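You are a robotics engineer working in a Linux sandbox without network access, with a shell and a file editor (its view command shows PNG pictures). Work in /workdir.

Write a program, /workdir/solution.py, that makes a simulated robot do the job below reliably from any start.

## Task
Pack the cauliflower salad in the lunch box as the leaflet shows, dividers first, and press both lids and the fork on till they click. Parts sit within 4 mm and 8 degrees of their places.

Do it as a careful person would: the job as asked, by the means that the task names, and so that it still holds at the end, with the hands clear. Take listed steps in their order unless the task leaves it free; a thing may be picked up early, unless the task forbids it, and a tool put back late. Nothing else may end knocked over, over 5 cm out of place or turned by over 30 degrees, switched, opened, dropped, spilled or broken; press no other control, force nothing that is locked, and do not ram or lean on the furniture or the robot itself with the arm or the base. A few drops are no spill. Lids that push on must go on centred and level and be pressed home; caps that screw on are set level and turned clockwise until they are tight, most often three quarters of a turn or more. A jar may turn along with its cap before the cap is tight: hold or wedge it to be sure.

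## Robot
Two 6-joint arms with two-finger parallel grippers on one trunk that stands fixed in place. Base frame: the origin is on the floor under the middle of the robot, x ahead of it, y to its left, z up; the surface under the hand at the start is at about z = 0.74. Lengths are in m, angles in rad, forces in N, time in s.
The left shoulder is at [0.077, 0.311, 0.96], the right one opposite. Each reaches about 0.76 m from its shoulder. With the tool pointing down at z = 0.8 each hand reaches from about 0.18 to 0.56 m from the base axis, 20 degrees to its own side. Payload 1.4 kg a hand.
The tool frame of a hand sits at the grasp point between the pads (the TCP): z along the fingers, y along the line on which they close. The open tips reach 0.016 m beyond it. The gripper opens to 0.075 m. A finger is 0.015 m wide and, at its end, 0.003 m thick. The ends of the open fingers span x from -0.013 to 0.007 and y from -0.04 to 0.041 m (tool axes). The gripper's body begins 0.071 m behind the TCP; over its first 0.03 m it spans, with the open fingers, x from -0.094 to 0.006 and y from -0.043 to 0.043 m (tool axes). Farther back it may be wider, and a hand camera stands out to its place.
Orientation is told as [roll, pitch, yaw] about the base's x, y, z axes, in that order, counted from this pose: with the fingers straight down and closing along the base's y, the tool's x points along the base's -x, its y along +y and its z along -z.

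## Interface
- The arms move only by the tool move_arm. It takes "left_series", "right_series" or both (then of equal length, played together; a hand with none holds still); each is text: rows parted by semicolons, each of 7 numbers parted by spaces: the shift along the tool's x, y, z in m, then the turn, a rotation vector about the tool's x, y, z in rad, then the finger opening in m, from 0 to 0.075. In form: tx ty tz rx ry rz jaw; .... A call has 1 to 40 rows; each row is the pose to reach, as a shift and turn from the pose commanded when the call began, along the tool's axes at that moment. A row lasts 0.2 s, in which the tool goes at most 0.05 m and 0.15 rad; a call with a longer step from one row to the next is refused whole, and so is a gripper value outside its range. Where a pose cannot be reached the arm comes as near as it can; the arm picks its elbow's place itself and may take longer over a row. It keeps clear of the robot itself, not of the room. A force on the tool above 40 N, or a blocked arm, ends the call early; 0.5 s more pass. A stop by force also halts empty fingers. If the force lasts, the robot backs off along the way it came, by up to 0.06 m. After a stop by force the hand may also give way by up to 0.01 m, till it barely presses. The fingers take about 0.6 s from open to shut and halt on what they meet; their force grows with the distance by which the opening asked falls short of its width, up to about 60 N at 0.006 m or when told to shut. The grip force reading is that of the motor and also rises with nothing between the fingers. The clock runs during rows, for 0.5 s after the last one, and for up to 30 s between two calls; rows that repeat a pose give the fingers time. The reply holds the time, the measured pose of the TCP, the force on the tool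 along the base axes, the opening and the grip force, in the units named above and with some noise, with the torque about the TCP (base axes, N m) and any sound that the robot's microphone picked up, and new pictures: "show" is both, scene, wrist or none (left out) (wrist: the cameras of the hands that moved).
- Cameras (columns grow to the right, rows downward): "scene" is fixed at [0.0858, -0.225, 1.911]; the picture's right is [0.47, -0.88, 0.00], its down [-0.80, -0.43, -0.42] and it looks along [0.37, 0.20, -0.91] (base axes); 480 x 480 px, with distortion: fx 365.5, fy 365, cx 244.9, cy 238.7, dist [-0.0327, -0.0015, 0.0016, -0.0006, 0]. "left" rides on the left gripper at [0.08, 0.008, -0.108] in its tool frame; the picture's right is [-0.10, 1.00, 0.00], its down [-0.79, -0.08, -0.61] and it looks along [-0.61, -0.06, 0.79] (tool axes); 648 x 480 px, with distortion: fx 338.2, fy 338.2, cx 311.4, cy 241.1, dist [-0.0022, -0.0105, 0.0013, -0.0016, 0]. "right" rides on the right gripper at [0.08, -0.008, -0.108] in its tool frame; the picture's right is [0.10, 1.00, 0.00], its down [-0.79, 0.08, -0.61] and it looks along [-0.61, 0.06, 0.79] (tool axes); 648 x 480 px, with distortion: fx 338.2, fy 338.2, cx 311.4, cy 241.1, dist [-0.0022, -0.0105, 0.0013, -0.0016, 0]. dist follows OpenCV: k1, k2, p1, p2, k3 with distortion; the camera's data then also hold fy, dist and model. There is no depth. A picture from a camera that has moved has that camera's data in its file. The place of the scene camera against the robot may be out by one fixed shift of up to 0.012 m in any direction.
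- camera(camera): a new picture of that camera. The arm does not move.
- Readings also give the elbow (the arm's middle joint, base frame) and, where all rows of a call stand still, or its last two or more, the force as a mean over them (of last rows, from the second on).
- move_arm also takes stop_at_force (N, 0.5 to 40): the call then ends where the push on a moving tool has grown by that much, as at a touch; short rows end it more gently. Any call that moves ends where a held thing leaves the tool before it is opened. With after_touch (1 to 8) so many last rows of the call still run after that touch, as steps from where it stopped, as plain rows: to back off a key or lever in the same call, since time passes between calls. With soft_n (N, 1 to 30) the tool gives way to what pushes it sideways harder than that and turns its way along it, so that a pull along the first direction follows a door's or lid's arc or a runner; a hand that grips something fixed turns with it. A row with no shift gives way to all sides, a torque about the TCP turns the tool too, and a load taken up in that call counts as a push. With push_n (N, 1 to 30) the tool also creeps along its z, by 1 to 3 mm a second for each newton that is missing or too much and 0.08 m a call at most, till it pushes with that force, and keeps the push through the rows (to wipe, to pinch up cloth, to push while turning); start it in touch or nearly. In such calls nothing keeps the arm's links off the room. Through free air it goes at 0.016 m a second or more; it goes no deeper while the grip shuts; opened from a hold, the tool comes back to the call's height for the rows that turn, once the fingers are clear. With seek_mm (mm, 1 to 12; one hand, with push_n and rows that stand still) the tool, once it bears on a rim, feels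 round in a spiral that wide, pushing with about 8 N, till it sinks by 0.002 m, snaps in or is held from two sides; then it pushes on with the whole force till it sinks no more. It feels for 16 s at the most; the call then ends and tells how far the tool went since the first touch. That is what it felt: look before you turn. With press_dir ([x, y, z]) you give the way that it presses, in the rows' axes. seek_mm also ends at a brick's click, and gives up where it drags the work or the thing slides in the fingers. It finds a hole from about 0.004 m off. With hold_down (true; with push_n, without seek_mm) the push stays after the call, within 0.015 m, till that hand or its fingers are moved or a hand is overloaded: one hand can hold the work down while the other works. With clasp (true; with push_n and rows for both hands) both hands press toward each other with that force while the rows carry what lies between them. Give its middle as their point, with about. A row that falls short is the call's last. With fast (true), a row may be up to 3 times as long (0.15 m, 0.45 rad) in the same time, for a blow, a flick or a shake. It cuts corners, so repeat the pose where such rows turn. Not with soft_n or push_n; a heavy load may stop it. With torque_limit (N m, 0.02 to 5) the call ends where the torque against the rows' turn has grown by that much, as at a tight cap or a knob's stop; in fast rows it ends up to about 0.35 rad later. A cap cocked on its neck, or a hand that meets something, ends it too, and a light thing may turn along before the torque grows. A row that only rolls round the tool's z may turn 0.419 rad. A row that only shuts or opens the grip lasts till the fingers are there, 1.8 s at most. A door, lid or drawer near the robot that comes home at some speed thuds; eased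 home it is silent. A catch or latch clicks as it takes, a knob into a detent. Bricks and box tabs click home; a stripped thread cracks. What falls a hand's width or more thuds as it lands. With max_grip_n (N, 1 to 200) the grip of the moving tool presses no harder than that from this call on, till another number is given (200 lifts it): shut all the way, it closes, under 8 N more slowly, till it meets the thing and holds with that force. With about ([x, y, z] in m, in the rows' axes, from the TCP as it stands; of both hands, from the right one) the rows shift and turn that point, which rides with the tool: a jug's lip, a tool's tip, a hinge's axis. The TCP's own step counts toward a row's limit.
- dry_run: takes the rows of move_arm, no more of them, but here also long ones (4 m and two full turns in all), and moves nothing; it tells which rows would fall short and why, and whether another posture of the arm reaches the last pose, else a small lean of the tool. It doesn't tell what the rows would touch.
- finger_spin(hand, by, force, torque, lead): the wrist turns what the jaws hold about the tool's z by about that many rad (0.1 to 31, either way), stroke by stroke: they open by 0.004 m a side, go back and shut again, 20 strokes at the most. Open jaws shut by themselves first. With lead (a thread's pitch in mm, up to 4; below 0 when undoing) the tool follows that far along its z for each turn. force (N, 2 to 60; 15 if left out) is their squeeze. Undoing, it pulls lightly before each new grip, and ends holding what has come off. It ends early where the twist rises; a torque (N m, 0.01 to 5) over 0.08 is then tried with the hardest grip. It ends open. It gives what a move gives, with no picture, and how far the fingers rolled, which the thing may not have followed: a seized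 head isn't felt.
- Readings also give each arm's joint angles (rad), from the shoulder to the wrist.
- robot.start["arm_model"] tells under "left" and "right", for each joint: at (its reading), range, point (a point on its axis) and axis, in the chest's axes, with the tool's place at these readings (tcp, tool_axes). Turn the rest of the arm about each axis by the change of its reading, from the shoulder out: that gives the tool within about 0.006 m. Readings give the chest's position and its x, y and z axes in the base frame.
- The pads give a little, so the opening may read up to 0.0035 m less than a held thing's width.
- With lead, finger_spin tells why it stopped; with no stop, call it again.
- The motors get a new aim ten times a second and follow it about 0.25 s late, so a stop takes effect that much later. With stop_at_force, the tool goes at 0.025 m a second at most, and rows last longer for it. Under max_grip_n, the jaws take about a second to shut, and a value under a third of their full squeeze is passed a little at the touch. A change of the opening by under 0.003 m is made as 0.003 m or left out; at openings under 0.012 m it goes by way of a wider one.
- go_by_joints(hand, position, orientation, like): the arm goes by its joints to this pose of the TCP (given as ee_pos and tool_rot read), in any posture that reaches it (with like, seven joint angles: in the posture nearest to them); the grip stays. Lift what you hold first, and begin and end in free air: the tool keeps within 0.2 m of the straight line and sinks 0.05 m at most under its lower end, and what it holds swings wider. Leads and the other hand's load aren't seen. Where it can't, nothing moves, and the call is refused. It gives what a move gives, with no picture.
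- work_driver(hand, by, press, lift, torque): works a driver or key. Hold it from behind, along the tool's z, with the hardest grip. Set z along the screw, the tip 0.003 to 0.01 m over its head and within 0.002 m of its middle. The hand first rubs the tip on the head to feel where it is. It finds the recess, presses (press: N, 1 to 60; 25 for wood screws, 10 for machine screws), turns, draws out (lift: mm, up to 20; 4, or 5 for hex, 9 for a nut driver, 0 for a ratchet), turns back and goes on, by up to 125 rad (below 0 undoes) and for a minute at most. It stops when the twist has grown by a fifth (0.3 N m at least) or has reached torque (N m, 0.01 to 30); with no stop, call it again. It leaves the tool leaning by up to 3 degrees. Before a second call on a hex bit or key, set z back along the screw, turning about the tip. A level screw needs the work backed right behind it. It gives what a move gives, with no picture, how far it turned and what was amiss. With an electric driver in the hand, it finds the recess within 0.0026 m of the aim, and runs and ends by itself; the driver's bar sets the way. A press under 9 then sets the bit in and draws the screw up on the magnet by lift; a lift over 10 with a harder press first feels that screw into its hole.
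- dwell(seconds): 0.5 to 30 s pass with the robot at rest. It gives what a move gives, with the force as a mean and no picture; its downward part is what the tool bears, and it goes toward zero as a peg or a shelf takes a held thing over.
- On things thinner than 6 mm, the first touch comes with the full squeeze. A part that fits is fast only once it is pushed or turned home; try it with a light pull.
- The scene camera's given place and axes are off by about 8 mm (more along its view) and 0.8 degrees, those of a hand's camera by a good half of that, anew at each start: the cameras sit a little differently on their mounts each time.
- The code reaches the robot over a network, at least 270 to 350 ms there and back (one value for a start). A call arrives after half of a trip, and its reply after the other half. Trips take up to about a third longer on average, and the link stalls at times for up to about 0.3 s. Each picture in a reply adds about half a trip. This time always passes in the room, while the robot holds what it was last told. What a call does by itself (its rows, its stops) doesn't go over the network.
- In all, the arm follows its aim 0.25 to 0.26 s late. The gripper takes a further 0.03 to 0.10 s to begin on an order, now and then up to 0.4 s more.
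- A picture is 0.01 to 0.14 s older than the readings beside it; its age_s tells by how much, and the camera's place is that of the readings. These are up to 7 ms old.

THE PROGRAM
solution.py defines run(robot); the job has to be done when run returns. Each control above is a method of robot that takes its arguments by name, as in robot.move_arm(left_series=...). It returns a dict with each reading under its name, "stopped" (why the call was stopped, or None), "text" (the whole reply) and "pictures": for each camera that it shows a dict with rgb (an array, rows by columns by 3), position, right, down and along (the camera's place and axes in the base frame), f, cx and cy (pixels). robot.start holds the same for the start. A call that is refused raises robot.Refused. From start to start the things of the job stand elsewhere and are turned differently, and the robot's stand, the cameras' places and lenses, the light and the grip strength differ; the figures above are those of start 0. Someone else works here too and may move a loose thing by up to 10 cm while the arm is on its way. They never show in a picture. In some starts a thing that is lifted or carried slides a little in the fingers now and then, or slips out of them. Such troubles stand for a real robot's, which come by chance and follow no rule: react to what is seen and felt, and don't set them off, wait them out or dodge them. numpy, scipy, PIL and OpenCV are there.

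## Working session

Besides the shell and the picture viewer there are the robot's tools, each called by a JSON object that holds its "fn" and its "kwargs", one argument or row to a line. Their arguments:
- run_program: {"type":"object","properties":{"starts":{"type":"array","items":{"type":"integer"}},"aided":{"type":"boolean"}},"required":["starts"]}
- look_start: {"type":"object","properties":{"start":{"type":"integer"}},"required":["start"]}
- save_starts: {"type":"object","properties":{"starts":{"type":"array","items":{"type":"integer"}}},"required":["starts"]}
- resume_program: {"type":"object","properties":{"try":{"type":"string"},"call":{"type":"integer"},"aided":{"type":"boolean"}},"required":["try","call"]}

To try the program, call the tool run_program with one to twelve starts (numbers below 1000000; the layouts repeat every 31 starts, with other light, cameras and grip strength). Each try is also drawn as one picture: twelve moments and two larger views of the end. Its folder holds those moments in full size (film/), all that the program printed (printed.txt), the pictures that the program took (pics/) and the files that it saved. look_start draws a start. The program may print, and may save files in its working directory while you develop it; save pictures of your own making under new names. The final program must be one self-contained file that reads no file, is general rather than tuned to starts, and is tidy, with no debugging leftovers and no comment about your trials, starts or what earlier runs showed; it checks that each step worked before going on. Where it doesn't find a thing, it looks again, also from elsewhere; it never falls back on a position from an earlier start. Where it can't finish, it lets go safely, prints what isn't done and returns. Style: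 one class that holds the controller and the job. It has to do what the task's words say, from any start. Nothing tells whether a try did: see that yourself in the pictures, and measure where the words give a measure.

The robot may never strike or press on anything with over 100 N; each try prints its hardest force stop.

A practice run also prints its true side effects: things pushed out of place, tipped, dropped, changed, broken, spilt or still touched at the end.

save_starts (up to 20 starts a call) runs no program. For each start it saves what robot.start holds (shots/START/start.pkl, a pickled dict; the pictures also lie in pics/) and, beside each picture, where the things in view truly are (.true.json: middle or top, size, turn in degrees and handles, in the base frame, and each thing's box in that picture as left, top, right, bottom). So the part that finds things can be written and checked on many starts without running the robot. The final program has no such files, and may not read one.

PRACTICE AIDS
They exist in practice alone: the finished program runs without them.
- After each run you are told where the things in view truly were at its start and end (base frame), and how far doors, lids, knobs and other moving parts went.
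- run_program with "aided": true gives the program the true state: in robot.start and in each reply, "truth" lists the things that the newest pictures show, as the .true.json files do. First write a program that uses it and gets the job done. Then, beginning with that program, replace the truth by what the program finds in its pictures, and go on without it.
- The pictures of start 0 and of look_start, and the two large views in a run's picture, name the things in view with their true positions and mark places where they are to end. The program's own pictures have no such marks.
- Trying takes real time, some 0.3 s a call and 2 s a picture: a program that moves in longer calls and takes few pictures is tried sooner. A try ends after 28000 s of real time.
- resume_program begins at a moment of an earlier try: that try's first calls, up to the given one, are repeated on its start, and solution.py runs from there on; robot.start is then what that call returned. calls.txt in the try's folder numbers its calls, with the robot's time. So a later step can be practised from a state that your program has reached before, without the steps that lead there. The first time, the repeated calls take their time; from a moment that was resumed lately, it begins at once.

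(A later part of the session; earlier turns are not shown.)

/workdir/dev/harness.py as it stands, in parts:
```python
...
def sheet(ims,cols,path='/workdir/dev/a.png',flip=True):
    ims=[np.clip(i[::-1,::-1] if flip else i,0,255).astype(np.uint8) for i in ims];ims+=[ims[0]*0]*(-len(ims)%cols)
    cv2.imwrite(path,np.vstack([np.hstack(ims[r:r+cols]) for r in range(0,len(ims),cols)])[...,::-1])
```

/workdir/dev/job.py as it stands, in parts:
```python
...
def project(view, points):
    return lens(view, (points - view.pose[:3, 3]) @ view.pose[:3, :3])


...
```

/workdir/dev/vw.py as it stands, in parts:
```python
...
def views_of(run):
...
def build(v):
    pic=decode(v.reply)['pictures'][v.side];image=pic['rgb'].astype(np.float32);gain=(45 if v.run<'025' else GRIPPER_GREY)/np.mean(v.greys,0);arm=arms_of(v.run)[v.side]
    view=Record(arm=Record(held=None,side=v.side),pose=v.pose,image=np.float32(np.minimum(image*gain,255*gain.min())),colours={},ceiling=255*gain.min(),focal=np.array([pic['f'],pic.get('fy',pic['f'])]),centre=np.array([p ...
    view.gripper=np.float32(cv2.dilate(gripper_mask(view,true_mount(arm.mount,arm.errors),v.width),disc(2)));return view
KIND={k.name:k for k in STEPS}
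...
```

{"fn": "run_program", "kwargs": {
  "starts": [12,13,14,15,16,17],
  "aided": true
}}

```text
start 12: the program ran to its end; ended at 1586 s after 692 calls; force stops 0; side effects: none; picture: runs/039_start12/film.png
truly, at the start (base frame, m): lunch box middle [0.503, 0.072, 0.765], turned -90.0 degrees; divider middle [0.393, -0.151, 0.767], turned -109.0 degrees; divider middle [0.435, -0.166, 0.767], turned -109.0 degrees; raw floret middle [0.472, 0.483, 0.765], turned -90.0 degrees; raw floret middle [0.452, 0.374, 0.765], turned -42.0 degrees; raw floret middle [0.355, 0.565, 0.757], turned -150.0 degrees; raw floret middle [0.529, 0.584, 0.757], turned 92.0 degrees; raw floret middle [0.636, 0.57, 0.757], turned -59.0 degrees; raw floret middle [0.622, 0.368, 0.765], turned 58.0 degrees; cucumber chunk middle [0.499, 0.232, 0.752], turned -168.0 degrees; cucumber chunk middle [0.551, 0.357, 0.76], turned -29.0 degrees; cucumber chunk middle [0.631, 0.476, 0.76], turned 100.0 degrees; sweet corn cup middle [0.404, 0.241, 0.759], turned 175.0 degrees; dressing pot middle [0.366, 0.32, 0.758], turned -65.0 degrees; dressing pot lid middle [0.369, 0.451, 0.746], turned 117.0 degrees; lunch box lid middle [0.583, -0.282, 0.754], turned -97.0 degrees
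truly, at the end (base frame, m): lunch box middle [0.503, 0.074, 0.765], turned -89.0 degrees; divider middle [0.503, 0.028, 0.766], turned -179.0 degrees; divider middle [0.503, 0.085, 0.766], turned -179.0 degrees; raw floret middle [0.451, 0.162, 0.761], turned 180.0 degrees; raw floret middle [0.553, 0.163, 0.761], turned -132.0 degrees; raw floret middle [0.503, 0.113, 0.761], turned 122.0 degrees; raw floret middle [0.451, 0.113, 0.761], turned -100.0 degrees; raw floret middle [0.501, 0.163, 0.761], turned 166.0 degrees; raw floret middle [0.553, 0.114, 0.761], turned -16.0 degrees; cucumber chunk middle [0.553, 0.057, 0.756], turned 26.0 degrees; cucumber chunk middle [0.453, 0.056, 0.756], turned -117.0 degrees; cucumber chunk middle [0.503, 0.059, 0.756], turned -4.0 degrees; sweet corn cup middle [0.465, -0.007, 0.763], turned 86.0 degrees; dressing pot lid middle [0.543, -0.007, 0.778], turned 43.0 degrees; lunch box lid middle [0.503, 0.074, 0.797], turned -89.0 degrees; picnic fork middle [0.503, 0.069, 0.812], turned -89.0 degrees
rm floret 3 sc0.90 seen0.88 d [0.1, 0.2, 0.1] est[-0.5, -1.4, 0.1] t0 TRUE[-0.0, -0.8, 0.3] t0
550 DONE floret
550 INSPECT 3
556   confirm cucumber 3 sc0.82 seen0.93 d [0.2, 0.0, -0.1] est[-0.3, 1.8, 0.3] t1 TRUE[-0.2, 2.2, -0.0] t0
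556   confirm cucumber 3 sc0.85 seen0.81 d [-0.1, 0.0, 0.1] est[0.9, -0.0, 0.6] t0 TRUE[0.8, 0.9, -0.0] t0
556   confirm cucumber 3 sc0.81 seen0.82 d [0.3, 0.1, -0.2] est[-1.3, -0.1, 0.2] t1 TRUE[-1.2, 0.5, -0.0] t0
556 DONE cucumber chunk
556 PICK lunch box lid [ 0.584 -0.282] right cost2.0 direct
559   confirm lunch bo 1 sc0.89 seen0.72 d [0.3, -2.8, -0.4] e[1.6, -2.8, -0.7] t0/0
567   down [2.7, 0.5, 2.4] [-0.9, -1.0, -0.1] att [-6.0, 37.0, -0.0] F [2.0, -0.0, 2.0]
571   grip sc0.72 seen0.53 w 59.8 d [-0.2, 0.5, 0.2] [-0.4, -0.1, 0.4] e[4.1, -2.1, -1.4] t0/1
595   down [0.8, -0.3, 2.5] [0.2, -0.2, 0.4] att [1.0, 38.0, -1.0] F [6.0, 6.0, -1.0]
595   let go est[0.8, -0.2, 3.5] t0 F [6.0, 6.0, -1.0]
597 PRESS lunch box lid
601   covered
601   confirm lunch bo 1 sc0.95 seen0.72 d [0.9, -0.4, -0.5] est[0.9, -0.3, -0.5] t0 TRUE[0.0, 1.0, 2.5] t0
609   down [0.5, -0.7, 1.9] [0.2, 0.2, -0.2] att [1.0, 17.0, 0.0] F [-3.0, 2.0, 5.0]
   ! 614 move_arm ['heard: snap']
616   pressed 16 True
616 DONE lunch box lid
616 PICK fork [0.359 0.12 ] right cost2.9 [0.33 0.  ]
619   confirm fork 1 sc0.90 seen0.95 d [-1.2, -1.3, -0.6] 
630   down [-1.1, -1.0, -0.4] [-0.2, -0.1, 0.2] att [118.0, 0.0, 0.0] F [1.0, 1.0, 2.0]
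634   grip sc0.77 seen0.41 w 13.3 d [-0.0, -0.1, 0.7] [-0.0, -0.2, 0.1] 
639   down [-1.3, -1.0, 0.2] [-0.2, 0.4, -0.0] att [90.0, -0.0, -0.0] F [-0.0, -0.0, 4.0]
642   confirm fork 1 sc0.91 seen0.95 d [-2.0, -1.0, -0.5] 
642 PICK fork [ 0.327 -0.001] left cost0.3 direct
645   confirm fork 1 sc1.00 seen0.53 d [0.0, 0.8, -0.5] 
656   down [-0.2, 0.1, 1.0] [0.3, -0.0, -0.5] att [-90.0, -0.0, -0.0] F [3.0, -5.0, -3.0]
661   grip sc0.96 seen0.38 w 13.3 d [-1.1, -0.4, 1.2] [0.0, -0.2, 0.0] 
666   down [-0.3, 0.2, -0.8] [-0.0, 0.1, -0.0] att [91.0, -0.0, 0.0] F [0.0, -1.0, 2.0]
666   let go est[-0.3, 0.2, 0.2] t0 F [0.0, -1.0, 2.0]
668 INSPECT 1
675   confirm fork 3 sc0.72 seen0.79 d [0.2, 0.3, 0.4] est[0.0, 0.4, 0.4] t1
675 PRESS fork
678   confirm fork 1 sc0.70 seen0.79 d [0.1, 0.1, -0.3] est[0.1, 0.4, 0.1] t1
683   down [-0.2, 0.5, 2.5] [-0.2, -0.2, 0.5] att [-14.0, 17.0, 0.0] F [6.0, -3.0, 9.0]
   ! 689 move_arm ['heard: snap']
691   pressed 19 True
691 DONE fork
The lunch box is packed and shut, with the fork on it.
692 END 1439 58

start 13: the program ran to its end; ended at 1664 s after 693 calls; force stops 0; side effects: none; picture: runs/039_start13/film.png
truly, at the start (base frame, m): lunch box middle [0.404, -0.027, 0.765], turned -89.0 degrees; divider middle [0.248, -0.328, 0.767], turned -73.0 degrees; divider middle [0.29, -0.315, 0.767], turned -73.0 degrees; raw floret middle [0.344, 0.481, 0.757], turned -83.0 degrees; raw floret middle [0.345, 0.13, 0.757], turned 5.0 degrees; raw floret middle [0.524, 0.383, 0.765], turned 4.0 degrees; raw floret middle [0.437, 0.491, 0.757], turned 14.0 degrees; raw floret middle [0.541, 0.467, 0.757], turned -4.0 degrees; raw floret middle [0.255, 0.268, 0.757], turned 167.0 degrees; cucumber chunk middle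 [0.364, 0.2, 0.76], turned 145.0 degrees; cucumber chunk middle [0.513, 0.311, 0.76], turned -70.0 degrees; cucumber chunk middle [0.295, 0.195, 0.752], turned -86.0 degrees; sweet corn cup middle [0.26, 0.117, 0.759], turned 177.0 degrees; dressing pot middle [0.224, 0.193, 0.758], turned -168.0 degrees; dressing pot lid middle [0.265, 0.365, 0.746], turned 15.0 degrees; lunch box lid middle [0.486, -0.394, 0.754], turned -93.0 degrees
truly, at the end (base frame, m): lunch box middle [0.404, -0.026, 0.765], turned -89.0 degrees; divider middle [0.405, -0.072, 0.766], turned 1.0 degrees; divider middle [0.403, -0.015, 0.766], turned 1.0 degrees; raw floret middle [0.353, 0.012, 0.761], turned -171.0 degrees; raw floret middle [0.351, 0.061, 0.761], turned 170.0 degrees; raw floret middle [0.403, 0.014, 0.761], turned -76.0 degrees; raw floret middle [0.402, 0.064, 0.761], turned -91.0 degrees; raw floret middle [0.452, 0.013, 0.761], turned 2.0 degrees; cucumber chunk middle [0.454, -0.043, 0.756], turned 54.0 degrees; cucumber chunk middle [0.403, -0.041, 0.756], turned -145.0 degrees; cucumber chunk middle [0.351, -0.045, 0.756], turned 128.0 degrees; sweet corn cup middle [0.367, -0.108, 0.763], turned -92.0 degrees; dressing pot middle [0.445, -0.107, 0.762], turned -17.0 degrees; dressing pot lid middle [0.445, -0.107, 0.778], turned -130.0 degrees; lunch box lid middle [0.404, -0.026, 0.797], turned -89.0 degrees; picnic fork middle [0.404, -0.031, 0.812], turned -89.0 degrees
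est[-1.1, -0.1, -0.0] t0 TRUE[-0.7, 0.5, 0.3] t0
564 DONE floret
564 INSPECT 3
571   confirm cucumber 3 sc0.91 seen0.77 d [-0.2, 0.2, 0.1] est[-1.8, -0.2, 0.3] t1 TRUE[-2.4, -0.5, -0.0] t0
571   confirm cucumber 3 sc0.84 seen0.97 d [-0.0, 0.1, 0.0] est[-0.7, 2.1, 0.0] t1 TRUE[-1.4, 1.2, -0.0] t0
571   confirm cucumber 3 sc0.85 seen0.83 d [0.0, 0.1, -0.1] est[-1.3, -1.2, -0.1] t1 TRUE[-1.5, -2.0, -0.0] t0
571 DONE cucumber chunk
571 PICK lunch box lid [ 0.486 -0.395] right cost0.0 direct
573   confirm lunch bo 1 sc1.00 seen0.75 d [1.1, -1.0, -1.2] e[1.0, -2.1, -1.9] t0/0
580   down [-0.2, 0.2, 0.8] [-1.0, 1.0, 0.1] att [-3.0, 15.0, -0.0] F [-1.0, 0.0, 2.0]
584   grip sc0.94 seen0.57 w 59.7 d [0.6, 1.1, 0.4] [-0.6, 0.2, 0.3] e[1.9, 0.3, -1.5] t0/1
592   box sh0.33 seen0.17 d [0.2, -0.0, -0.3] 0.1 z -0.2 e [1.1, -1.3]
595   down [0.8, 1.2, 1.9] [-0.2, -0.3, -0.1] att [2.0, 14.0, -1.0] F [-2.0, -2.0, 0.0]
595   let go est[0.9, 1.1, 2.9] t0 F [-2.0, -2.0, 0.0]
597 PRESS lunch box lid
600   covered
600   confirm lunch bo 1 sc0.93 seen0.73 d [-0.1, 0.0, -0.2] est[-0.0, 0.1, -0.2] t0 TRUE[0.0, 0.0, 2.5] t0
606   down [-1.4, -1.3, 2.0] [0.2, 1.1, -0.3] att [1.0, 9.0, 0.0] F [-2.0, -1.0, 5.0]
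   ! 612 move_arm ['heard: snap']
614   pressed 19 True
614 DONE lunch box lid
614 PICK fork [ 0.275 -0.098] left cost0.8 direct
617   confirm fork 1 sc0.91 seen0.96 d [-0.3, -1.8, 0.9] 
624   down [-0.7, 0.9, -0.8] [0.4, 0.8, 0.1] att [-76.0, 0.0, 0.0] F [-1.0, 1.0, 2.0]
   ! 626 move_arm ['stopped in row 8 (left hand): the held thing left the tool; the commanded pose is now the measured one']
628   PICK FAILED w 0.0
628 STUDY fork [ 0.276 -0.103]
635   studied [0.89] 
635 PICK fork [ 0.275 -0.097] right cost0.8 direct
637   confirm fork 1 sc0.99 seen0.56 d [0.3, -1.2, 0.2] 
649   down [0.2, 0.3, -0.6] [-0.1, -0.2, -0.5] att [104.0, 7.0, -0.0] F [2.0, 2.0, -3.0]
653   grip sc0.99 seen0.42 w 13.2 d [-0.7, -0.1, 0.7] [-0.0, -0.2, -0.1] 
666   down [1.6, 0.5, 1.8] [0.3, 0.1, 0.2] att [91.0, 7.0, -0.0] F [-3.0, -4.0, 1.0]
666   let go est[1.7, 0.6, 2.5] t0 F [-3.0, -4.0, 1.0]
668 INSPECT 1
674   confirm fork 3 sc0.84 seen0.84 d [0.7, 0.6, 0.5] est[0.5, 0.6, 0.5] t2
674 PRESS fork
677   confirm fork 1 sc0.77 seen0.79 d [-0.1, -0.3, 0.1] est[0.3, 0.3, 0.6] t2
684   down [0.1, -0.7, 2.9] [-0.6, -1.1, -0.2] att [2.0, 11.0, 0.0] F [1.0, 0.0, 6.0]
   ! 690 move_arm ['heard: snap']
692   pressed 19 True
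692 DONE fork
The lunch box is packed and shut, with the fork on it.
693 END 1472 58

start 14: the program ran to its end; ended at 1172 s after 466 calls; force stops 0; side effects: none; picture: runs/039_start14/film.png
truly, at the start (base frame, m): lunch box middle [0.536, -0.075, 0.765], turned -81.0 degrees; divider middle [0.415, -0.371, 0.767], turned -111.0 degrees; divider middle [0.456, -0.387, 0.767], turned -111.0 degrees; raw floret middle [0.522, 0.333, 0.765], turned -90.0 degrees; raw floret middle [0.598, 0.185, 0.765], turned 148.0 degrees; raw floret middle [0.534, 0.423, 0.757], turned 25.0 degrees; raw floret middle [0.534, 0.234, 0.765], turned -87.0 degrees; raw floret middle [0.598, 0.257, 0.765], turned 98.0 degrees; raw floret middle [0.57, 0.099, 0.757], turned -4.0 degrees; cucumber chunk middle [0.389, 0.055, 0.752], turned -144.0 degrees; cucumber chunk middle [0.642, 0.4, 0.752], turned -117.0 degrees; cucumber chunk middle [0.677, 0.234, 0.76], turned -44.0 degrees; sweet corn cup middle [0.424, 0.156, 0.759], turned 22.0 degrees; dressing pot middle [0.405, 0.285, 0.758], turned -11.0 degrees; dressing pot lid middle [0.402, 0.367, 0.746], turned 161.0 degrees; lunch box lid middle [0.615, -0.466, 0.754], turned -95.0 degrees
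truly, at the end (base frame, m): lunch box middle [0.535, -0.074, 0.765], turned -81.0 degrees; divider middle [0.533, -0.063, 0.766], turned -171.0 degrees; divider middle [0.543, -0.119, 0.766], turned -171.0 degrees; raw floret middle [0.522, 0.333, 0.765], turned -90.0 degrees; raw floret middle [0.586, -0.032, 0.759], turned 117.0 degrees; raw floret middle [0.534, 0.423, 0.757], turned 25.0 degrees; raw floret middle [0.534, 0.234, 0.765], turned -87.0 degrees; raw floret middle [0.598, 0.257, 0.765], turned 98.0 degrees; raw floret middle [0.457, 0.081, 0.757], turned -19.0 degrees; cucumber chunk middle [0.389, 0.055, 0.752], turned -144.0 degrees; cucumber chunk middle [0.642, 0.4, 0.752], turned -117.0 degrees; cucumber chunk middle [0.677, 0.234, 0.76], turned -44.0 degrees; sweet corn cup middle [0.424, 0.156, 0.759], turned 22.0 degrees; dressing pot middle [0.405, 0.285, 0.758], turned -11.0 degrees; dressing pot lid middle [0.402, 0.367, 0.746], turned 161.0 degrees; lunch box lid middle [0.615, -0.466, 0.754], turned -95.0 degrees
UE[5.9, -5.7, -1.7] t66
399 NO PLAN floret [ 0.567 -0.032  0.757] 80.0
399 STUDY floret [ 0.567 -0.032]
405   studied [0.46, 0.71, 0.64, 0.4, 0.23, 0.3, 0.35, 0.31, 0.23, 0.26] est[2.3, -5.0, -0.1] t80 TRUE[5.9, -5.7, -1.7] t66
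405 NO PLAN floret [ 0.566 -0.033  0.758] 80.2
405 STUDY floret [ 0.566 -0.033]
411   admit [('floret', 0.65), ('floret', 0.53)] []
411   admit [('floret', 0.36), ('floret', 0.47), ('floret', 0.2)] []
411   studied [0.05, 0.06] est[2.5, -5.1, -0.2] t80 TRUE[5.9, -5.7, -1.7] t66
411 NO PLAN floret [ 0.567 -0.033  0.757] 80.2
411 STUDY floret [ 0.567 -0.033]
417   studied [0.49, 0.71, 0.66, 0.42, 0.25, 0.28, 0.37, 0.3, 0.24, 0.29] est[2.1, -5.0, 0.1] t79 TRUE[5.9, -5.6, -1.7] t66
417 NO PLAN floret [ 0.567 -0.033  0.758] 80.0
417 STUDY floret [ 0.567 -0.033]
423   studied [0.47, 0.7, 0.65, 0.41, 0.21, 0.28, 0.37, 0.3, 0.23, 0.29] est[2.1, -5.0, 0.1] t80 TRUE[5.9, -5.7, -1.7] t66
423 NO PLAN floret [ 0.566 -0.033  0.758] 80.1
423 STUDY floret [ 0.566 -0.033]
429   studied [0.47, 0.72, 0.65, 0.41, 0.23, 0.28, 0.36, 0.31, 0.23, 0.28] est[2.4, -5.1, -0.2] t80 TRUE[5.9, -5.7, -1.7] t66
429 NO PLAN floret [ 0.567 -0.033  0.757] 80.2
429 STUDY floret [ 0.567 -0.033]
435   studied [0.47, 0.71, 0.65, 0.4, 0.22, 0.28, 0.36, 0.3, 0.23, 0.26] est[2.4, -5.0, -0.2] t80 TRUE[5.9, -5.7, -1.7] t66
435 NO PLAN floret [ 0.567 -0.033  0.758] 80.3
435 STUDY floret [ 0.567 -0.033]
441   studied [0.49, 0.71, 0.65, 0.4, 0.23, 0.29, 0.36, 0.3, 0.23, 0.27] est[2.2, -5.0, -0.0] t80 TRUE[5.9, -5.7, -1.7] t66
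441 NO PLAN floret [ 0.566 -0.033  0.758] 80.2
441 STUDY floret [ 0.566 -0.033]
447   studied [0.48, 0.7, 0.67, 0.38, 0.25, 0.29, 0.37, 0.3, 0.23, 0.26] est[2.4, -5.0, -0.2] t80 TRUE[5.9, -5.7, -1.7] t66
447 NO PLAN floret [ 0.567 -0.033  0.757] 80.4
447 STUDY floret [ 0.567 -0.033]
453   studied [0.48, 0.71, 0.66, 0.39, 0.22, 0.28, 0.37, 0.32, 0.22, 0.26] est[2.5, -5.1, -0.3] t80 TRUE[5.9, -5.7, -1.7] t66
453 NO PLAN floret [ 0.567 -0.033  0.757] 80.4
453 STUDY floret [ 0.567 -0.033]
459   studied [0.48, 0.72, 0.66, 0.37, 0.22, 0.29, 0.36, 0.31, 0.22, 0.25] est[2.3, -5.0, -0.2] t80 TRUE[5.9, -5.7, -1.7] t66
459 NO PLAN floret [ 0.567 -0.033  0.757] 80.6
459 STUDY floret [ 0.567 -0.033]
465   studied [0.48, 0.7, 0.65, 0.39, 0.22, 0.28, 0.37, 0.29, 0.23, 0.26] est[2.4, -5.1, -0.2] t80 TRUE[5.9, -5.7, -1.7] t66
Stopped: a floret is not in its place
Not done: floret, cucumber chunk, corn cup, dressing pot, dressing pot lid, lunch box lid, fork
466 END 1006 100

start 15: the program ran to its end; ended at 2517 s after 1072 calls; force stops 0; side effects: none; picture: runs/039_start15/film.png
truly, at the start (base frame, m): lunch box middle [0.503, -0.128, 0.765], turned -90.0 degrees; divider middle [0.368, -0.398, 0.767], turned -70.0 degrees; divider middle [0.409, -0.384, 0.767], turned -70.0 degrees; raw floret middle [0.653, 0.371, 0.757], turned -122.0 degrees; raw floret middle [0.516, 0.288, 0.765], turned -168.0 degrees; raw floret middle [0.47, 0.383, 0.757], turned -42.0 degrees; raw floret middle [0.544, 0.037, 0.757], turned -176.0 degrees; raw floret middle [0.563, 0.379, 0.757], turned 30.0 degrees; raw floret middle [0.428, 0.07, 0.757], turned -174.0 degrees; cucumber chunk middle [0.46, 0.149, 0.76], turned 114.0 degrees; cucumber chunk middle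 [0.348, 0.118, 0.752], turned -105.0 degrees; cucumber chunk middle [0.589, 0.176, 0.76], turned -146.0 degrees; sweet corn cup middle [0.348, 0.005, 0.759], turned -113.0 degrees; dressing pot middle [0.346, 0.193, 0.758], turned 152.0 degrees; dressing pot lid middle [0.37, 0.349, 0.746], turned 97.0 degrees; lunch box lid middle [0.59, -0.5, 0.754], turned -89.0 degrees
truly, at the end (base frame, m): lunch box middle [0.5, -0.126, 0.765], turned -89.0 degrees; divider middle [0.501, -0.172, 0.766], turned 0.0 degrees; raw floret middle [0.499, -0.085, 0.761], turned 149.0 degrees; raw floret middle [0.447, -0.037, 0.761], turned 179.0 degrees; raw floret middle [0.499, -0.038, 0.761], turned -56.0 degrees; raw floret middle [0.549, -0.036, 0.761], turned -157.0 degrees; raw floret middle [0.447, -0.086, 0.761], turned 29.0 degrees; raw floret middle [0.55, -0.088, 0.761], turned -174.0 degrees; cucumber chunk middle [0.45, -0.143, 0.756], turned -16.0 degrees; sweet corn cup middle [0.462, -0.207, 0.763], turned -23.0 degrees; dressing pot middle [0.54, -0.206, 0.762], turned -164.0 degrees; dressing pot lid middle [0.54, -0.206, 0.778], turned -143.0 degrees; lunch box lid middle [0.5, -0.126, 0.797], turned -89.0 degrees; picnic fork middle [0.499, -0.137, 0.813], turned -90.0 degrees; divider rack middle [0.389, -0.391, 0.748], turned -70.0 degrees; thin pole middle [0.398, -0.805, 0.796], turned -90.0 degrees
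seen0.39 w 11.3 d [-1.1, 0.4, 0.7] [-0.0, 0.1, 0.1] 
991   down [-0.3, -0.1, -0.2] [0.2, -0.2, -0.2] att [91.0, 15.0, -0.0] F [0.0, 0.0, 2.0]
991   let go est[-0.3, -0.0, 0.6] t0 F [0.0, 0.0, 2.0]
993 INSPECT 1
999   confirm fork 3 sc0.41 seen0.78 d [1.0, -4.3, -0.1] est[0.8, -4.4, -0.1] t1
999 STUDY fork [ 0.5   -0.136]
1005   admit [('fork', 0.23), ('fork', 0.21)] []
1005   admit [('fork', 0.31), ('fork', 0.43), ('fork', 0.21), ('fork', 0.16), ('fork', 0.41), ('fork', 0.39), ('fork', 0.26), ('fork', 0.39), ('fork', 0.39), ('fork', 0.23), ('fork', 0.6), ('fork', 0.28), ('fork', 0.31)] []
1005   studied [0.09, 0.0] est[1.0, -6.3, -1.1] t18
1005 PICK fork [ 0.502 -0.138] right cost0.3 direct
1007   confirm fork 1 sc0.77 seen0.40 d [-0.3, 3.6, -0.6] est[1.1, -2.6, -1.6] t14
1013   down [1.0, 0.7, 0.4] [-1.4, -0.6, -0.4] att [93.0, 14.0, -15.0] F [-0.0, -0.0, 3.0]
1017   grip sc0.49 seen0.38 w 11.3 d [-1.6, 0.1, 0.6] [-0.0, -0.4, 0.0] 
1024   down [0.2, -0.7, -0.0] [0.3, -0.1, -0.3] att [91.0, 13.0, -0.0] F [1.0, 1.0, 2.0]
1024   let go est[-0.1, -0.7, 0.7] t0 F [1.0, 1.0, 2.0]
1026 INSPECT 1
1032   confirm fork 3 sc0.42 seen0.78 d [0.5, -4.8, -0.4] est[0.3, -4.9, -0.4] t1
1032 STUDY fork [ 0.5   -0.137]
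1038   admit [('fork', 0.23), ('fork', 0.18)] []
1038   admit [('fork', 0.37), ('fork', 0.39), ('fork', 0.17), ('fork', 0.18), ('fork', 0.37), ('fork', 0.34), ('fork', 0.27), ('fork', 0.41), ('fork', 0.39), ('fork', 0.38), ('fork', 0.6), ('fork', 0.33), ('fork', 0.3)] []
1038   studied [0.11, 0.03] est[0.8, -5.9, -0.4] t18
1038 PICK fork [ 0.502 -0.138] right cost0.2 direct
1040   confirm fork 1 sc0.84 seen0.47 d [-0.4, 3.2, -0.8] est[0.9, -2.6, -1.1] t13
1048   down [0.7, 0.6, 1.2] [-1.6, -0.6, -0.5] att [94.0, 14.0, -14.0] F [-2.0, -2.0, 2.0]
1052   grip sc0.52 seen0.39 w 11.3 d [-1.1, 0.6, 0.5] [-0.0, 0.3, 0.1] 
1057   down [-0.8, -0.3, -2.3] [-0.2, -0.5, -0.1] att [90.0, 14.0, -0.0] F [3.0, 2.0, 1.0]
1057   let go est[-0.7, -0.4, -1.2] t0 F [3.0, 2.0, 1.0]
1059 INSPECT 1
1065   confirm fork 3 sc0.43 seen0.77 d [0.1, -4.4, -0.5] est[-0.1, -4.5, -0.5] t1
1065 STUDY fork [ 0.501 -0.136]
1071   admit [('fork', 0.24)] []
1071   admit [('fork', 0.31), ('fork', 0.28), ('fork', 0.28), ('fork', 0.16), ('fork', 0.4), ('fork', 0.33), ('fork', 0.27), ('fork', 0.47), ('fork', 0.39), ('fork', 0.23), ('fork', 0.61), ('fork', 0.27), ('fork', 0.31)] []
1071   studied [0.1, 0.01] est[0.5, -5.6, -0.7] t18
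Stopped: a fork is not in its place
Not done: fork
1072 END 2290 128

start 16: the program ran to its end; ended at 2419 s after 1096 calls; force stops 0; side effects: none; picture: runs/039_start16/film.png
truly, at the start (base frame, m): lunch box middle [0.583, -0.034, 0.765], turned -87.0 degrees; divider middle [0.477, -0.309, 0.767], turned -78.0 degrees; divider middle [0.52, -0.3, 0.767], turned -78.0 degrees; raw floret middle [0.494, 0.479, 0.757], turned -144.0 degrees; raw floret middle [0.708, 0.232, 0.765], turned -12.0 degrees; raw floret middle [0.724, 0.383, 0.765], turned 4.0 degrees; raw floret middle [0.437, 0.086, 0.757], turned 60.0 degrees; raw floret middle [0.648, 0.307, 0.765], turned 98.0 degrees; raw floret middle [0.552, 0.294, 0.765], turned 163.0 degrees; cucumber chunk middle [0.57, 0.134, 0.752], turned -22.0 degrees; cucumber chunk middle [0.515, 0.409, 0.756], turned 178.0 degrees; cucumber chunk middle [0.653, 0.129, 0.752], turned -10.0 degrees; sweet corn cup middle [0.486, 0.182, 0.759], turned -87.0 degrees; dressing pot middle [0.446, 0.262, 0.758], turned 18.0 degrees; dressing pot lid middle [0.44, 0.386, 0.746], turned 124.0 degrees; lunch box lid middle [0.673, -0.415, 0.754], turned -89.0 degrees
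truly, at the end (base frame, m): lunch box middle [0.581, -0.031, 0.765], turned -87.0 degrees; divider middle [0.583, -0.078, 0.766], turned 3.0 degrees; divider middle [0.581, -0.021, 0.766], turned 3.0 degrees; raw floret middle [0.577, 0.008, 0.761], turned 55.0 degrees; raw floret middle [0.628, 0.011, 0.761], turned -39.0 degrees; raw floret middle [0.576, 0.056, 0.761], turned 66.0 degrees; raw floret middle [0.624, 0.061, 0.761], turned 123.0 degrees; raw floret middle [0.527, 0.005, 0.761], turned 85.0 degrees; raw floret middle [0.525, 0.053, 0.761], turned 89.0 degrees; cucumber chunk middle [0.632, -0.045, 0.756], turned -49.0 degrees; cucumber chunk middle [0.582, -0.049, 0.756], turned 106.0 degrees; cucumber chunk middle [0.531, -0.053, 0.756], turned -51.0 degrees; sweet corn cup middle [0.547, -0.115, 0.763], turned 51.0 degrees; dressing pot middle [0.626, -0.11, 0.762], turned 115.0 degrees; dressing pot lid middle [0.626, -0.11, 0.778], turned -157.0 degrees; lunch box lid middle [0.581, -0.031, 0.797], turned -87.0 degrees
en1.00 d [-0.1, -0.1, 0.0] est[-1.6, 0.1, -0.1] t0 TRUE[-1.3, 0.9, 0.3] t0
967 DONE floret
967 INSPECT 3
974   confirm cucumber 3 sc0.89 seen0.81 d [-0.1, 0.2, -0.3] est[-1.6, 0.7, -0.1] t0 TRUE[-2.0, 0.9, -0.0] t0
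974   confirm cucumber 3 sc0.92 seen0.64 d [-0.3, 0.3, -0.1] est[-0.7, -1.5, 0.3] t0 TRUE[-1.4, -1.3, -0.0] t0
974   confirm cucumber 3 sc0.81 seen0.85 d [-0.1, 0.2, -0.2] est[-0.5, 0.0, 0.1] t1 TRUE[-1.1, 0.2, -0.0] t0
974 DONE cucumber chunk
974 PICK lunch box lid [ 0.676 -0.415] right cost3.6 direct
976   confirm lunch bo 1 sc0.92 seen0.73 d [0.5, -2.1, -0.4] e[3.3, -1.8, -1.6] t0/0
983   down [-0.3, -0.3, 1.4] [0.2, -0.6, -0.1] att [2.0, 45.0, -0.0] F [1.0, -0.0, 3.0]
987   grip sc0.63 seen0.66 w 59.8 d [1.9, -0.1, 0.6] [0.2, 0.1, -0.2] e[3.3, 2.3, -0.8] t1/2
1003   down [1.4, 0.7, 1.2] [0.1, -0.1, 0.0] att [3.0, 45.0, 0.0] F [-5.0, -4.0, 1.0]
1003   let go est[1.4, 0.7, 2.2] t0 F [-5.0, -4.0, 1.0]
1005 PRESS lunch box lid
1008   covered
1008   confirm lunch bo 1 sc0.76 seen0.71 d [0.8, 1.1, 1.5] est[0.8, 1.0, 1.5] t0 TRUE[0.1, 1.0, 2.5] t0
1014   down [1.1, 0.3, 2.2] [1.4, 0.1, -0.0] att [4.0, 43.0, -0.0] F [1.0, 1.0, 3.0]
   ! 1020 move_arm ['heard: snap']
1022   pressed 19 True
1022 DONE lunch box lid
1022 PICK fork [ 0.449 -0.074] left cost5.3 [0.43 0.06]
1025   confirm fork 1 sc0.91 seen0.95 d [-1.6, -0.7, 0.2] 
1031   down [-0.8, 0.6, -0.3] [-0.2, 0.1, 0.1] att [-92.0, 7.0, -0.0] F [-0.0, -0.0, 2.0]
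1035   grip sc0.69 seen0.39 w 13.4 d [-0.1, -0.4, -1.2] [0.0, -0.5, 0.2] 
1040   down [1.5, -0.3, 0.2] [0.2, -0.1, 0.2] att [-90.0, 7.0, -0.0] F [1.0, 0.0, 2.0]
1043   confirm fork 1 sc0.86 seen0.95 d [1.2, 0.2, 0.1] 
1043 PICK fork [0.428 0.06 ] left cost1.8 direct
1046   confirm fork 1 sc0.90 seen0.82 d [0.5, -0.3, -0.0] 
1056   down [1.2, 0.3, 0.6] [-0.6, 0.3, -0.5] att [90.0, -22.0, 0.0] F [-0.0, -0.0, 3.0]
1060   grip sc1.00 seen0.40 w 13.2 d [-0.5, -0.1, 1.1] [0.0, 0.0, 0.0] 
1070   down [0.6, 0.6, 0.9] [-0.1, -0.5, 0.2] att [91.0, -22.0, -8.0] F [3.0, -0.0, 2.0]
1070   let go est[0.0, 0.5, 3.0] t8 F [3.0, -0.0, 2.0]
1072 INSPECT 1
1079   confirm fork 3 sc0.75 seen0.83 d [0.6, -0.2, 1.2] est[0.6, -0.2, 1.2] t0
1079 PRESS fork
1082   confirm fork 1 sc0.80 seen0.42 d [-1.0, 0.3, -0.5] est[-0.3, 0.1, 0.6] t0
1089   down [1.1, 0.9, 3.2] [0.6, -0.6, 0.7] att [48.0, 43.0, -0.0] F [-2.0, -1.0, 4.0]
   ! 1093 move_arm ['heard: snap']
1095   pressed 13 True
1095 DONE fork
The lunch box is packed and shut, with the fork on it.
1096 END 2262 76

start 17: the program ran to its end; ended at 1822 s after 767 calls; force stops 0; side effects: none; picture: runs/039_start17/film.png
truly, at the start (base frame, m): lunch box middle [0.504, -0.026, 0.765], turned -90.0 degrees; divider middle [0.383, -0.244, 0.767], turned -91.0 degrees; divider middle [0.427, -0.244, 0.767], turned -91.0 degrees; raw floret middle [0.472, 0.383, 0.765], turned -90.0 degrees; raw floret middle [0.645, 0.261, 0.765], turned -163.0 degrees; raw floret middle [0.391, 0.431, 0.757], turned 2.0 degrees; raw floret middle [0.518, 0.312, 0.765], turned -43.0 degrees; raw floret middle [0.546, 0.144, 0.757], turned 88.0 degrees; raw floret middle [0.506, 0.226, 0.765], turned -31.0 degrees; cucumber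 chunk middle [0.357, 0.106, 0.752], turned -61.0 degrees; cucumber chunk middle [0.464, 0.485, 0.752], turned 31.0 degrees; cucumber chunk middle [0.619, 0.436, 0.757], turned -21.0 degrees; sweet corn cup middle [0.352, 0.221, 0.759], turned 134.0 degrees; dressing pot middle [0.465, 0.147, 0.758], turned -92.0 degrees; dressing pot lid middle [0.371, 0.305, 0.746], turned 86.0 degrees; lunch box lid middle [0.561, -0.395, 0.754], turned -94.0 degrees
truly, at the end (base frame, m): lunch box middle [0.504, -0.024, 0.765], turned -89.0 degrees; divider middle [0.504, -0.07, 0.766], turned -179.0 degrees; divider middle [0.504, -0.012, 0.766], turned -179.0 degrees; raw floret middle [0.503, 0.064, 0.761], turned -180.0 degrees; raw floret middle [0.453, 0.067, 0.761], turned -159.0 degrees; raw floret middle [0.503, 0.016, 0.761], turned -57.0 degrees; raw floret middle [0.453, 0.014, 0.761], turned -71.0 degrees; raw floret middle [0.554, 0.065, 0.761], turned 73.0 degrees; raw floret middle [0.554, 0.015, 0.761], turned -16.0 degrees; cucumber chunk middle [0.554, -0.039, 0.756], turned 34.0 degrees; cucumber chunk middle [0.455, -0.043, 0.756], turned -138.0 degrees; sweet corn cup middle [0.466, -0.105, 0.763], turned -135.0 degrees; dressing pot lid middle [0.545, -0.104, 0.778], turned 73.0 degrees; lunch box lid middle [0.504, -0.024, 0.797], turned -89.0 degrees; picnic fork middle [0.504, -0.029, 0.812], turned -89.0 degrees; thin pole middle [0.398, -0.705, 0.796], turned -90.0 degrees
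c0.96 seen1.00 d [-0.2, 0.0, 0.1] est[-1.1, -0.3, 0.1] t0 TRUE[-0.5, -0.2, 0.3] t0
664   confirm floret 3 sc0.85 seen0.91 d [-0.1, 0.1, 0.1] est[0.2, -0.7, 0.3] t0 TRUE[0.5, -0.6, 0.3] t0
664   confirm floret 3 sc0.94 seen0.98 d [-0.1, -0.0, -0.1] est[-0.9, -1.2, -0.0] t0 TRUE[-0.5, -0.9, 0.3] t0
664   confirm floret 3 sc0.89 seen0.81 d [0.1, 0.1, 0.1] est[0.9, 0.8, 0.2] t0 TRUE[1.2, 1.4, 0.3] t0
664   confirm floret 3 sc0.90 seen0.94 d [-0.0, -0.0, 0.1] est[-0.4, -2.2, 0.4] t0 TRUE[1.1, -1.3, 0.3] t0
664 DONE floret
664 INSPECT 3
671   confirm cucumber 3 sc0.84 seen0.87 d [0.1, -0.0, -0.3] est[-0.8, -0.4, -0.3] t1 TRUE[-1.2, -0.8, -0.0] t0
671   confirm cucumber 3 sc0.91 seen0.71 d [0.2, 0.1, -0.3] est[-0.6, 1.6, -0.3] t0 TRUE[-0.2, 1.6, -0.0] t0
671   confirm cucumber 3 sc0.90 seen0.83 d [0.1, -0.0, -0.3] est[1.7, -1.2, -0.1] t0 TRUE[1.8, -1.2, -0.0] t0
671 DONE cucumber chunk
671 PICK lunch box lid [ 0.562 -0.395] right cost0.1 direct
673   confirm lunch bo 1 sc0.96 seen0.74 d [0.2, -1.6, -0.5] e[1.6, -2.1, -0.3] t0/0
681   down [1.8, -0.6, 1.5] [-0.1, -0.1, -0.5] att [-3.0, 22.0, -0.0] F [-0.0, 0.0, 3.0]
685   grip sc0.93 seen0.50 w 59.8 d [0.9, 0.1, 0.0] [-0.0, 0.0, -0.0] e[0.1, -0.7, -2.1] t0/1
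697   down [-0.7, -0.4, -1.2] [-0.3, -0.3, -0.2] att [1.0, 22.0, 0.0] F [2.0, 1.0, 3.0]
697   let go est[-0.6, -0.5, -0.2] t0 F [2.0, 1.0, 3.0]
699 PRESS lunch box lid
702   covered
702   confirm lunch bo 1 sc0.93 seen0.72 d [-0.0, -0.0, 0.4] est[-0.0, 0.0, 0.4] t0 TRUE[0.0, 0.0, 2.5] t0
710   down [-0.9, -0.7, 1.4] [-0.5, 0.6, 0.0] att [1.0, 26.0, 0.0] F [4.0, 3.0, 7.0]
   ! 715 move_arm ['heard: snap']
717   pressed 16 True
717 DONE lunch box lid
717 PICK fork [ 0.349 -0.103] left cost1.6 direct
720   confirm fork 1 sc0.91 seen0.95 d [-2.2, -0.3, 0.3] 
727   down [-1.0, 1.0, -1.4] [-0.3, 0.8, 0.0] att [-93.0, 7.0, 0.0] F [-5.0, 6.0, 1.0]
731   grip sc0.67 seen0.40 w 13.4 d [-0.4, 0.4, 0.3] [-0.0, -0.3, -0.1] 
742   down [-0.0, 0.7, -0.6] [-0.4, -0.2, 0.2] att [-91.0, 7.0, 12.0] F [8.0, -6.0, 0.0]
742   let go est[-1.2, 0.6, 2.1] t12 F [8.0, -6.0, 0.0]
744 INSPECT 1
751   confirm fork 3 sc0.80 seen0.81 d [0.5, 0.0, 0.7] est[0.4, 0.1, 0.7] t1
751 PRESS fork
754   confirm fork 1 sc0.70 seen0.68 d [-0.2, -0.3, 0.2] est[0.1, -0.2, 0.9] t2
759   down [-0.6, -0.2, 3.1] [-1.6, -0.7, 0.1] att [16.0, 26.0, 0.0] F [0.0, 0.0, 4.0]
   ! 764 move_arm ['heard: snap']
766   pressed 16 True
766 DONE fork
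The lunch box is packed and shut, with the fork on it.
767 END 1594 62
```

```bash
cd /workdir/dev && sed -n '/DONE divider/,$p' ../runs/039_start14/printed.txt | head -60 | cut -c1-170
```

```text
137 DONE divider
137 PICK floret [0.571 0.099] left cost3.2 direct
140   confirm floret 1 sc0.92 seen1.00 d [-0.7, 0.7, -0.0] e[0.3, 0.4, -0.6] t0/0
146   down [-0.7, 0.0, -1.0] [0.2, -0.1, -0.1] att [-105.0, 22.0, 11.0] F [-1.0, 0.0, 2.0]
150   grip sc0.65 seen0.70 w 37.5 d [0.7, -0.0, 0.4] [-0.0, -0.1, -0.0] e[0.4, 0.8, -0.8] t0/1
159   down [0.9, -0.5, -1.8] [0.2, -0.3, -0.8] att [-81.0, 22.0, 11.0] F [2.0, -1.0, 2.0]
163   let go est[-0.2, 0.1, -0.6] t0 F [-9.0, 5.0, 0.0]
166   confirm floret 1 sc0.93 seen0.62 d [-2.1, -0.5, -0.0] est[-2.2, -0.1, -0.0] t0 TRUE[-1.4, 0.1, 0.3] t0
166 PICK floret [0.598 0.185] left cost4.3 direct
168   confirm floret 1 sc0.88 seen1.00 d [0.5, 0.6, 0.0] e[0.1, 0.5, -1.3] t0/0
177   down [10.1, -1.0, 7.4] [-1.3, -3.0, -0.9] att [-120.0, 7.0, 26.0] F [2.0, -1.0, 4.0]
179   PICK FAILED w 43.2
179 STUDY floret [0.598 0.186]
185   admit [('floret', 0.57), ('floret', 0.78), ('floret', 0.55), ('floret', 0.25)] [('floret', 'e[-1.4, 0.9, -1.1] t0/0')]
185   studied [0.05, 0.09, 0.03, 0.04] e[-35.9, 10.5, -1.3] t0/0
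185 PICK floret [0.633 0.176] left cost4.2 direct
188   confirm floret 1 sc0.91 seen1.00 d [0.8, 0.4, 0.0] e[-0.6, 1.3, -1.0] t0/0
196   down [-1.4, 0.8, -1.2] [-0.7, -0.1, -0.1] att [-120.0, 7.0, 26.0] F [-9.0, 1.0, 2.0]
200   grip sc0.70 seen0.85 w 37.3 d [0.1, -0.0, -0.1] [-0.0, -0.0, -0.0] e[0.9, 0.1, -1.2] t0/0
208   down [2.1, -2.1, 1.8] [-1.0, 0.1, -0.5] att [-126.0, 8.0, 26.0] F [-0.0, 0.0, 1.0]
212   let go est[1.1, -2.1, 7.4] t0 F [-3.0, 2.0, 1.0]
215   confirm floret 1 sc0.60 seen1.00 d [-3.8, 0.5, 0.0] est[-3.7, 1.1, 0.0] t0 TRUE[-5.4, 1.4, 0.3] t0
215 INSPECT 1
223   confirm floret 3 sc0.86 seen0.89 d [-1.7, -1.3, -0.1] est[-5.6, 0.1, -0.1] t0 TRUE[-5.2, 1.1, 0.3] t0
223 PICK floret [ 0.574 -0.027] left cost2.6 direct
226   confirm floret 1 sc0.92 seen1.00 d [-0.2, 0.0, 0.0] est[-5.9, 0.1, -0.0] t0 TRUE[-5.3, 1.2, 0.3] t0
233   down [-0.2, -0.7, -2.2] [0.8, -0.9, 0.5] att [-111.0, 15.0, 26.0] F [-9.0, 6.0, 2.0]
   ! 235 move_arm ['stopped in row 14 (left hand): the held thing left the tool; the commanded pose is now the measured one']
237   PICK FAILED w 0.0
237 STUDY floret [ 0.572 -0.026]
244   admit [('floret', 0.63), ('floret', 0.62)] []
244   admit [('floret', 0.53), ('floret', 0.4), ('floret', 0.21), ('floret', 0.29), ('floret', 0.19), ('floret', 0.18), ('floret', 0.22)] []
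244   studied [0.12, 0.12, 0.1, 0.07, 0.07, 0.05, 0.1, 0.09, 0.07] est[2.7, -4.9, 0.6] t67 TRUE[5.9, -5.6, -1.7] t66
244 NO PLAN floret [ 0.569 -0.032  0.755] 67.2
244 PICK floret [0.571 0.021] left cost3.2 [0.46 0.08]
247   confirm floret 1 sc0.90 seen0.64 d [-0.6, 0.4, -0.0] est[-2.7, 0.3, -0.0] t0 TRUE[-1.5, 0.1, 0.3] t0
258   down [-0.2, -0.3, -0.8] [0.7, -0.7, 0.5] att [-81.0, 22.0, 11.0] F [0.0, 0.0, 2.0]
262   grip sc0.64 seen0.69 w 37.0 d [0.8, -0.0, 0.6] [-0.0, -0.1, 0.0] e[1.3, -0.1, 1.2] t0/1
269   down [-0.1, 0.5, 0.4] [0.3, 0.8, -0.4] att [-120.0, 22.0, 11.0] F [-3.0, 1.0, 3.0]
272   confirm floret 1 sc0.83 seen1.00 d [-0.5, 0.4, 0.0] e[0.8, -0.6, -0.3] t0/0
272 STUDY floret [ 0.568 -0.032]
279   admit [('floret', 0.67), ('floret', 0.52)] []
279   admit [('floret', 0.31), ('floret', 0.47), ('floret', 0.2)] []
279   studied [0.05, 0.02] est[3.4, -5.1, -0.4] t69 TRUE[5.9, -5.7, -1.7] t66
279 NO PLAN floret [ 0.569 -0.032  0.754] 69.4
279 STUDY floret [ 0.569 -0.032]
285   admit [('floret', 0.65), ('floret', 0.5)] []
285   admit [('floret', 0.36), ('floret', 0.45), ('floret', 0.19)] []
285   studied [0.03, 0.01] est[3.4, -5.1, -0.5] t70 TRUE[5.9, -5.7, -1.7] t66
285 NO PLAN floret [ 0.568 -0.032  0.755] 71.0
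285 STUDY floret [ 0.568 -0.032]
291   studied [0.49, 0.72, 0.68, 0.39, 0.22, 0.28, 0.36, 0.29, 0.23, 0.28] est[3.3, -5.1, -0.4] t72 TRUE[5.9, -5.7, -1.7] t66
291 NO PLAN floret [ 0.568 -0.033  0.755] 72.1
291 STUDY floret [ 0.568 -0.033]
297   studied [0.49, 0.71, 0.68, 0.4, 0.23, 0.28, 0.37, 0.31, 0.23, 0.31] est[3.2, -5.2, -0.3] t73 TRUE[5.9, -5.7, -1.7] t66
297 NO PLAN floret [ 0.568 -0.032  0.755] 73.0
297 STUDY floret [ 0.568 -0.032]
303   studied [0.48, 0.71, 0.66, 0.39, 0.23, 0.28, 0.37, 0.3, 0.22, 0.27] est[3.2, -5.1, -0.5] t74 TRUE[5.9, -5.7, -1.7] t66
303 NO PLAN floret [ 0.568 -0.032  0.755] 74.0
303 STUDY floret [ 0.568 -0.032]
```

```bash
cd /workdir/dev && sed -n '/DONE lunch box lid/,$p' ../runs/039_start15/printed.txt | head -40 | cut -c1-170; grep -c . ../runs/039_start16/printed.txt; for s in 12 13 14 15 16 17; do echo $s; awk '/PICK [a-z]/{k=$3" "$4} /held thing left/{printf "  slip %s@%s;\n", k, $2}' ../runs/039_start$s/printed.txt; done
```

```text
689 DONE lunch box lid
689 PICK fork [ 0.351 -0.214] right cost1.1 direct
691   confirm fork 1 sc1.00 seen0.54 d [0.8, -0.4, -0.0] e[1.8, -2.8, -1.5] t0/0
697   down [-0.8, -0.4, 0.1] [0.3, 0.0, 0.2] att [-90.0, -0.0, 0.0] F [0.0, 0.0, 3.0]
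702   grip sc1.00 seen0.38 w 13.3 d [0.6, 0.6, 0.8] [-0.0, 0.5, 0.1] 
713   down [-3.4, -2.7, 1.4] [-1.1, 0.1, 0.2] att [90.0, 0.0, -8.0] F [-1.0, -0.0, 4.0]
713   let go est[-4.1, -3.0, 4.4] t7 F [-1.0, -0.0, 4.0]
715 INSPECT 1
721   confirm fork 3 sc0.60 seen0.79 d [-0.5, -1.5, -0.1] est[-0.5, -1.5, -0.1] t0
721 PRESS fork
724   confirm fork 1 sc0.74 seen0.69 d [-0.2, -0.6, 0.3] est[-0.7, -2.2, 0.2] t0
733   down [4.1, 0.7, 1.0] [0.1, -0.9, 0.1] att [45.0, 14.0, 0.0] F [-3.0, -1.0, 1.0]
747   pressed 37 False
747 STUDY fork [ 0.503 -0.136]
753   admit [('fork', 0.25), ('fork', 0.18), ('fork', 0.15)] []
753   admit [('fork', 0.35), ('fork', 0.36), ('fork', 0.18), ('fork', 0.35), ('fork', 0.42), ('fork', 0.28), ('fork', 0.28), ('fork', 0.48), ('fork', 0.39), ('fork', 0.35
753   studied [0.11, 0.0] est[0.2, -2.4, -1.0] t16
753 PICK fork [ 0.501 -0.134] right cost0.0 direct
755   confirm fork 1 sc0.71 seen0.36 d [0.4, 3.8, -0.3] est[0.8, 1.4, -1.2] t13
762   down [-0.7, 0.4, -0.4] [-0.8, -0.3, -0.1] att [95.0, 13.0, -14.0] F [-0.0, -0.0, 2.0]
766   grip sc0.44 seen0.39 w 11.5 d [-0.9, 0.2, 1.2] [-0.0, -0.4, -0.0] 
776   down [-1.2, -0.2, -0.8] [0.3, -0.1, 0.0] att [91.0, 14.0, -0.0] F [8.0, 4.0, -1.0]
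776   let go est[-1.2, -0.1, -0.1] t0 F [8.0, 4.0, -1.0]
778 INSPECT 1
784   confirm fork 3 sc0.43 seen0.78 d [0.4, -4.0, 0.0] est[0.2, -4.0, 0.0] t0
784 STUDY fork [ 0.499 -0.136]
790   admit [('fork', 0.16)] []
790   admit [('fork', 0.32), ('fork', 0.32), ('fork', 0.24), ('fork', 0.16), ('fork', 0.38), ('fork', 0.35), ('fork', 0.28), ('fork', 0.44), ('fork', 0.4), ('fork', 0.24)
790   studied [0.1, 0.01] est[1.5, -5.0, -0.2] t17
790 PICK fork [ 0.502 -0.137] right cost0.1 direct
792   confirm fork 1 sc0.88 seen0.46 d [-0.2, 3.7, -0.9] est[1.9, -1.2, -1.0] t12
800   down [-0.6, -1.7, -0.9] [0.4, -0.1, -0.3] att [94.0, 13.0, -12.0] F [1.0, 1.0, 2.0]
804   grip sc0.44 seen0.39 w 11.5 d [-0.3, 0.4, 1.8] [-0.0, -0.4, -0.0] 
814   down [-0.2, -0.7, 0.2] [0.5, -0.0, 0.1] att [91.0, 15.0, -0.0] F [1.0, 1.0, 2.0]
814   let go est[-0.2, -0.6, 0.8] t0 F [1.0, 1.0, 2.0]
816 INSPECT 1
822   confirm fork 3 sc0.42 seen0.77 d [0.4, -5.0, 0.1] est[0.3, -4.9, 0.1] t0
822 STUDY fork [ 0.5   -0.137]
828   admit [('fork', 0.24)] []
828   admit [('fork', 0.32), ('fork', 0.33), ('fork', 0.29), ('fork', 0.19), ('fork', 0.35), ('fork', 0.34), ('fork', 0.28), ('fork', 0.46), ('fork', 0.4), ('fork', 0.23)
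276
12
13
  slip fork [@626;
14
  slip floret [@235;
15
16
17
```

```bash
cd /workdir/dev && cat > s114.py <<'EOF'
"""crops: RUN kind x y z half n..."""
from vw import *
run,k=sys.argv[1],KIND[sys.argv[2]];p=np.array([float(a) for a in sys.argv[3:6]]);H=int(sys.argv[6]);ns=[int(a) for a in sys.argv[7:]];ims=[]
V=views_of(run);print([v.n for v in V if ns[0]<=v.n<=ns[-1]])
for v in V:
    if not(v.n in ns or len(ns)==2 and ns[0]<=v.n<=ns[1]): continue
    view=build(v);S=225/H;im=cv2.resize(np.clip(view.image,0,255).astype(np.uint8),None,fx=S,fy=S,interpolation=cv2.INTER_CUBIC)
    u=np.clip(project(view,p[None])[0],(H,H),(648-H-1,480-H-1))*S;u=u.astype(int)
    im=im[u[1]-225:u[1]+225,u[0]-225:u[0]+225].copy();im=cv2.resize(im,(450,450));cv2.putText(im[::-1,::-1].copy(),str(v.n),(5,20),0,.7,(255,255,0),2);cv2.putText(im,str(v.n),(5,20),0,.7,(255,255,0),2);ims.append(im)
sheet(ims[:9],3)
EOF
OMP_NUM_THREADS=1 python s114.py 039_start15 fork .5 -.13 .81 130 702 753
```

```text
[702, 706, 711, 717, 719, 721, 724, 749, 751, 753]
```

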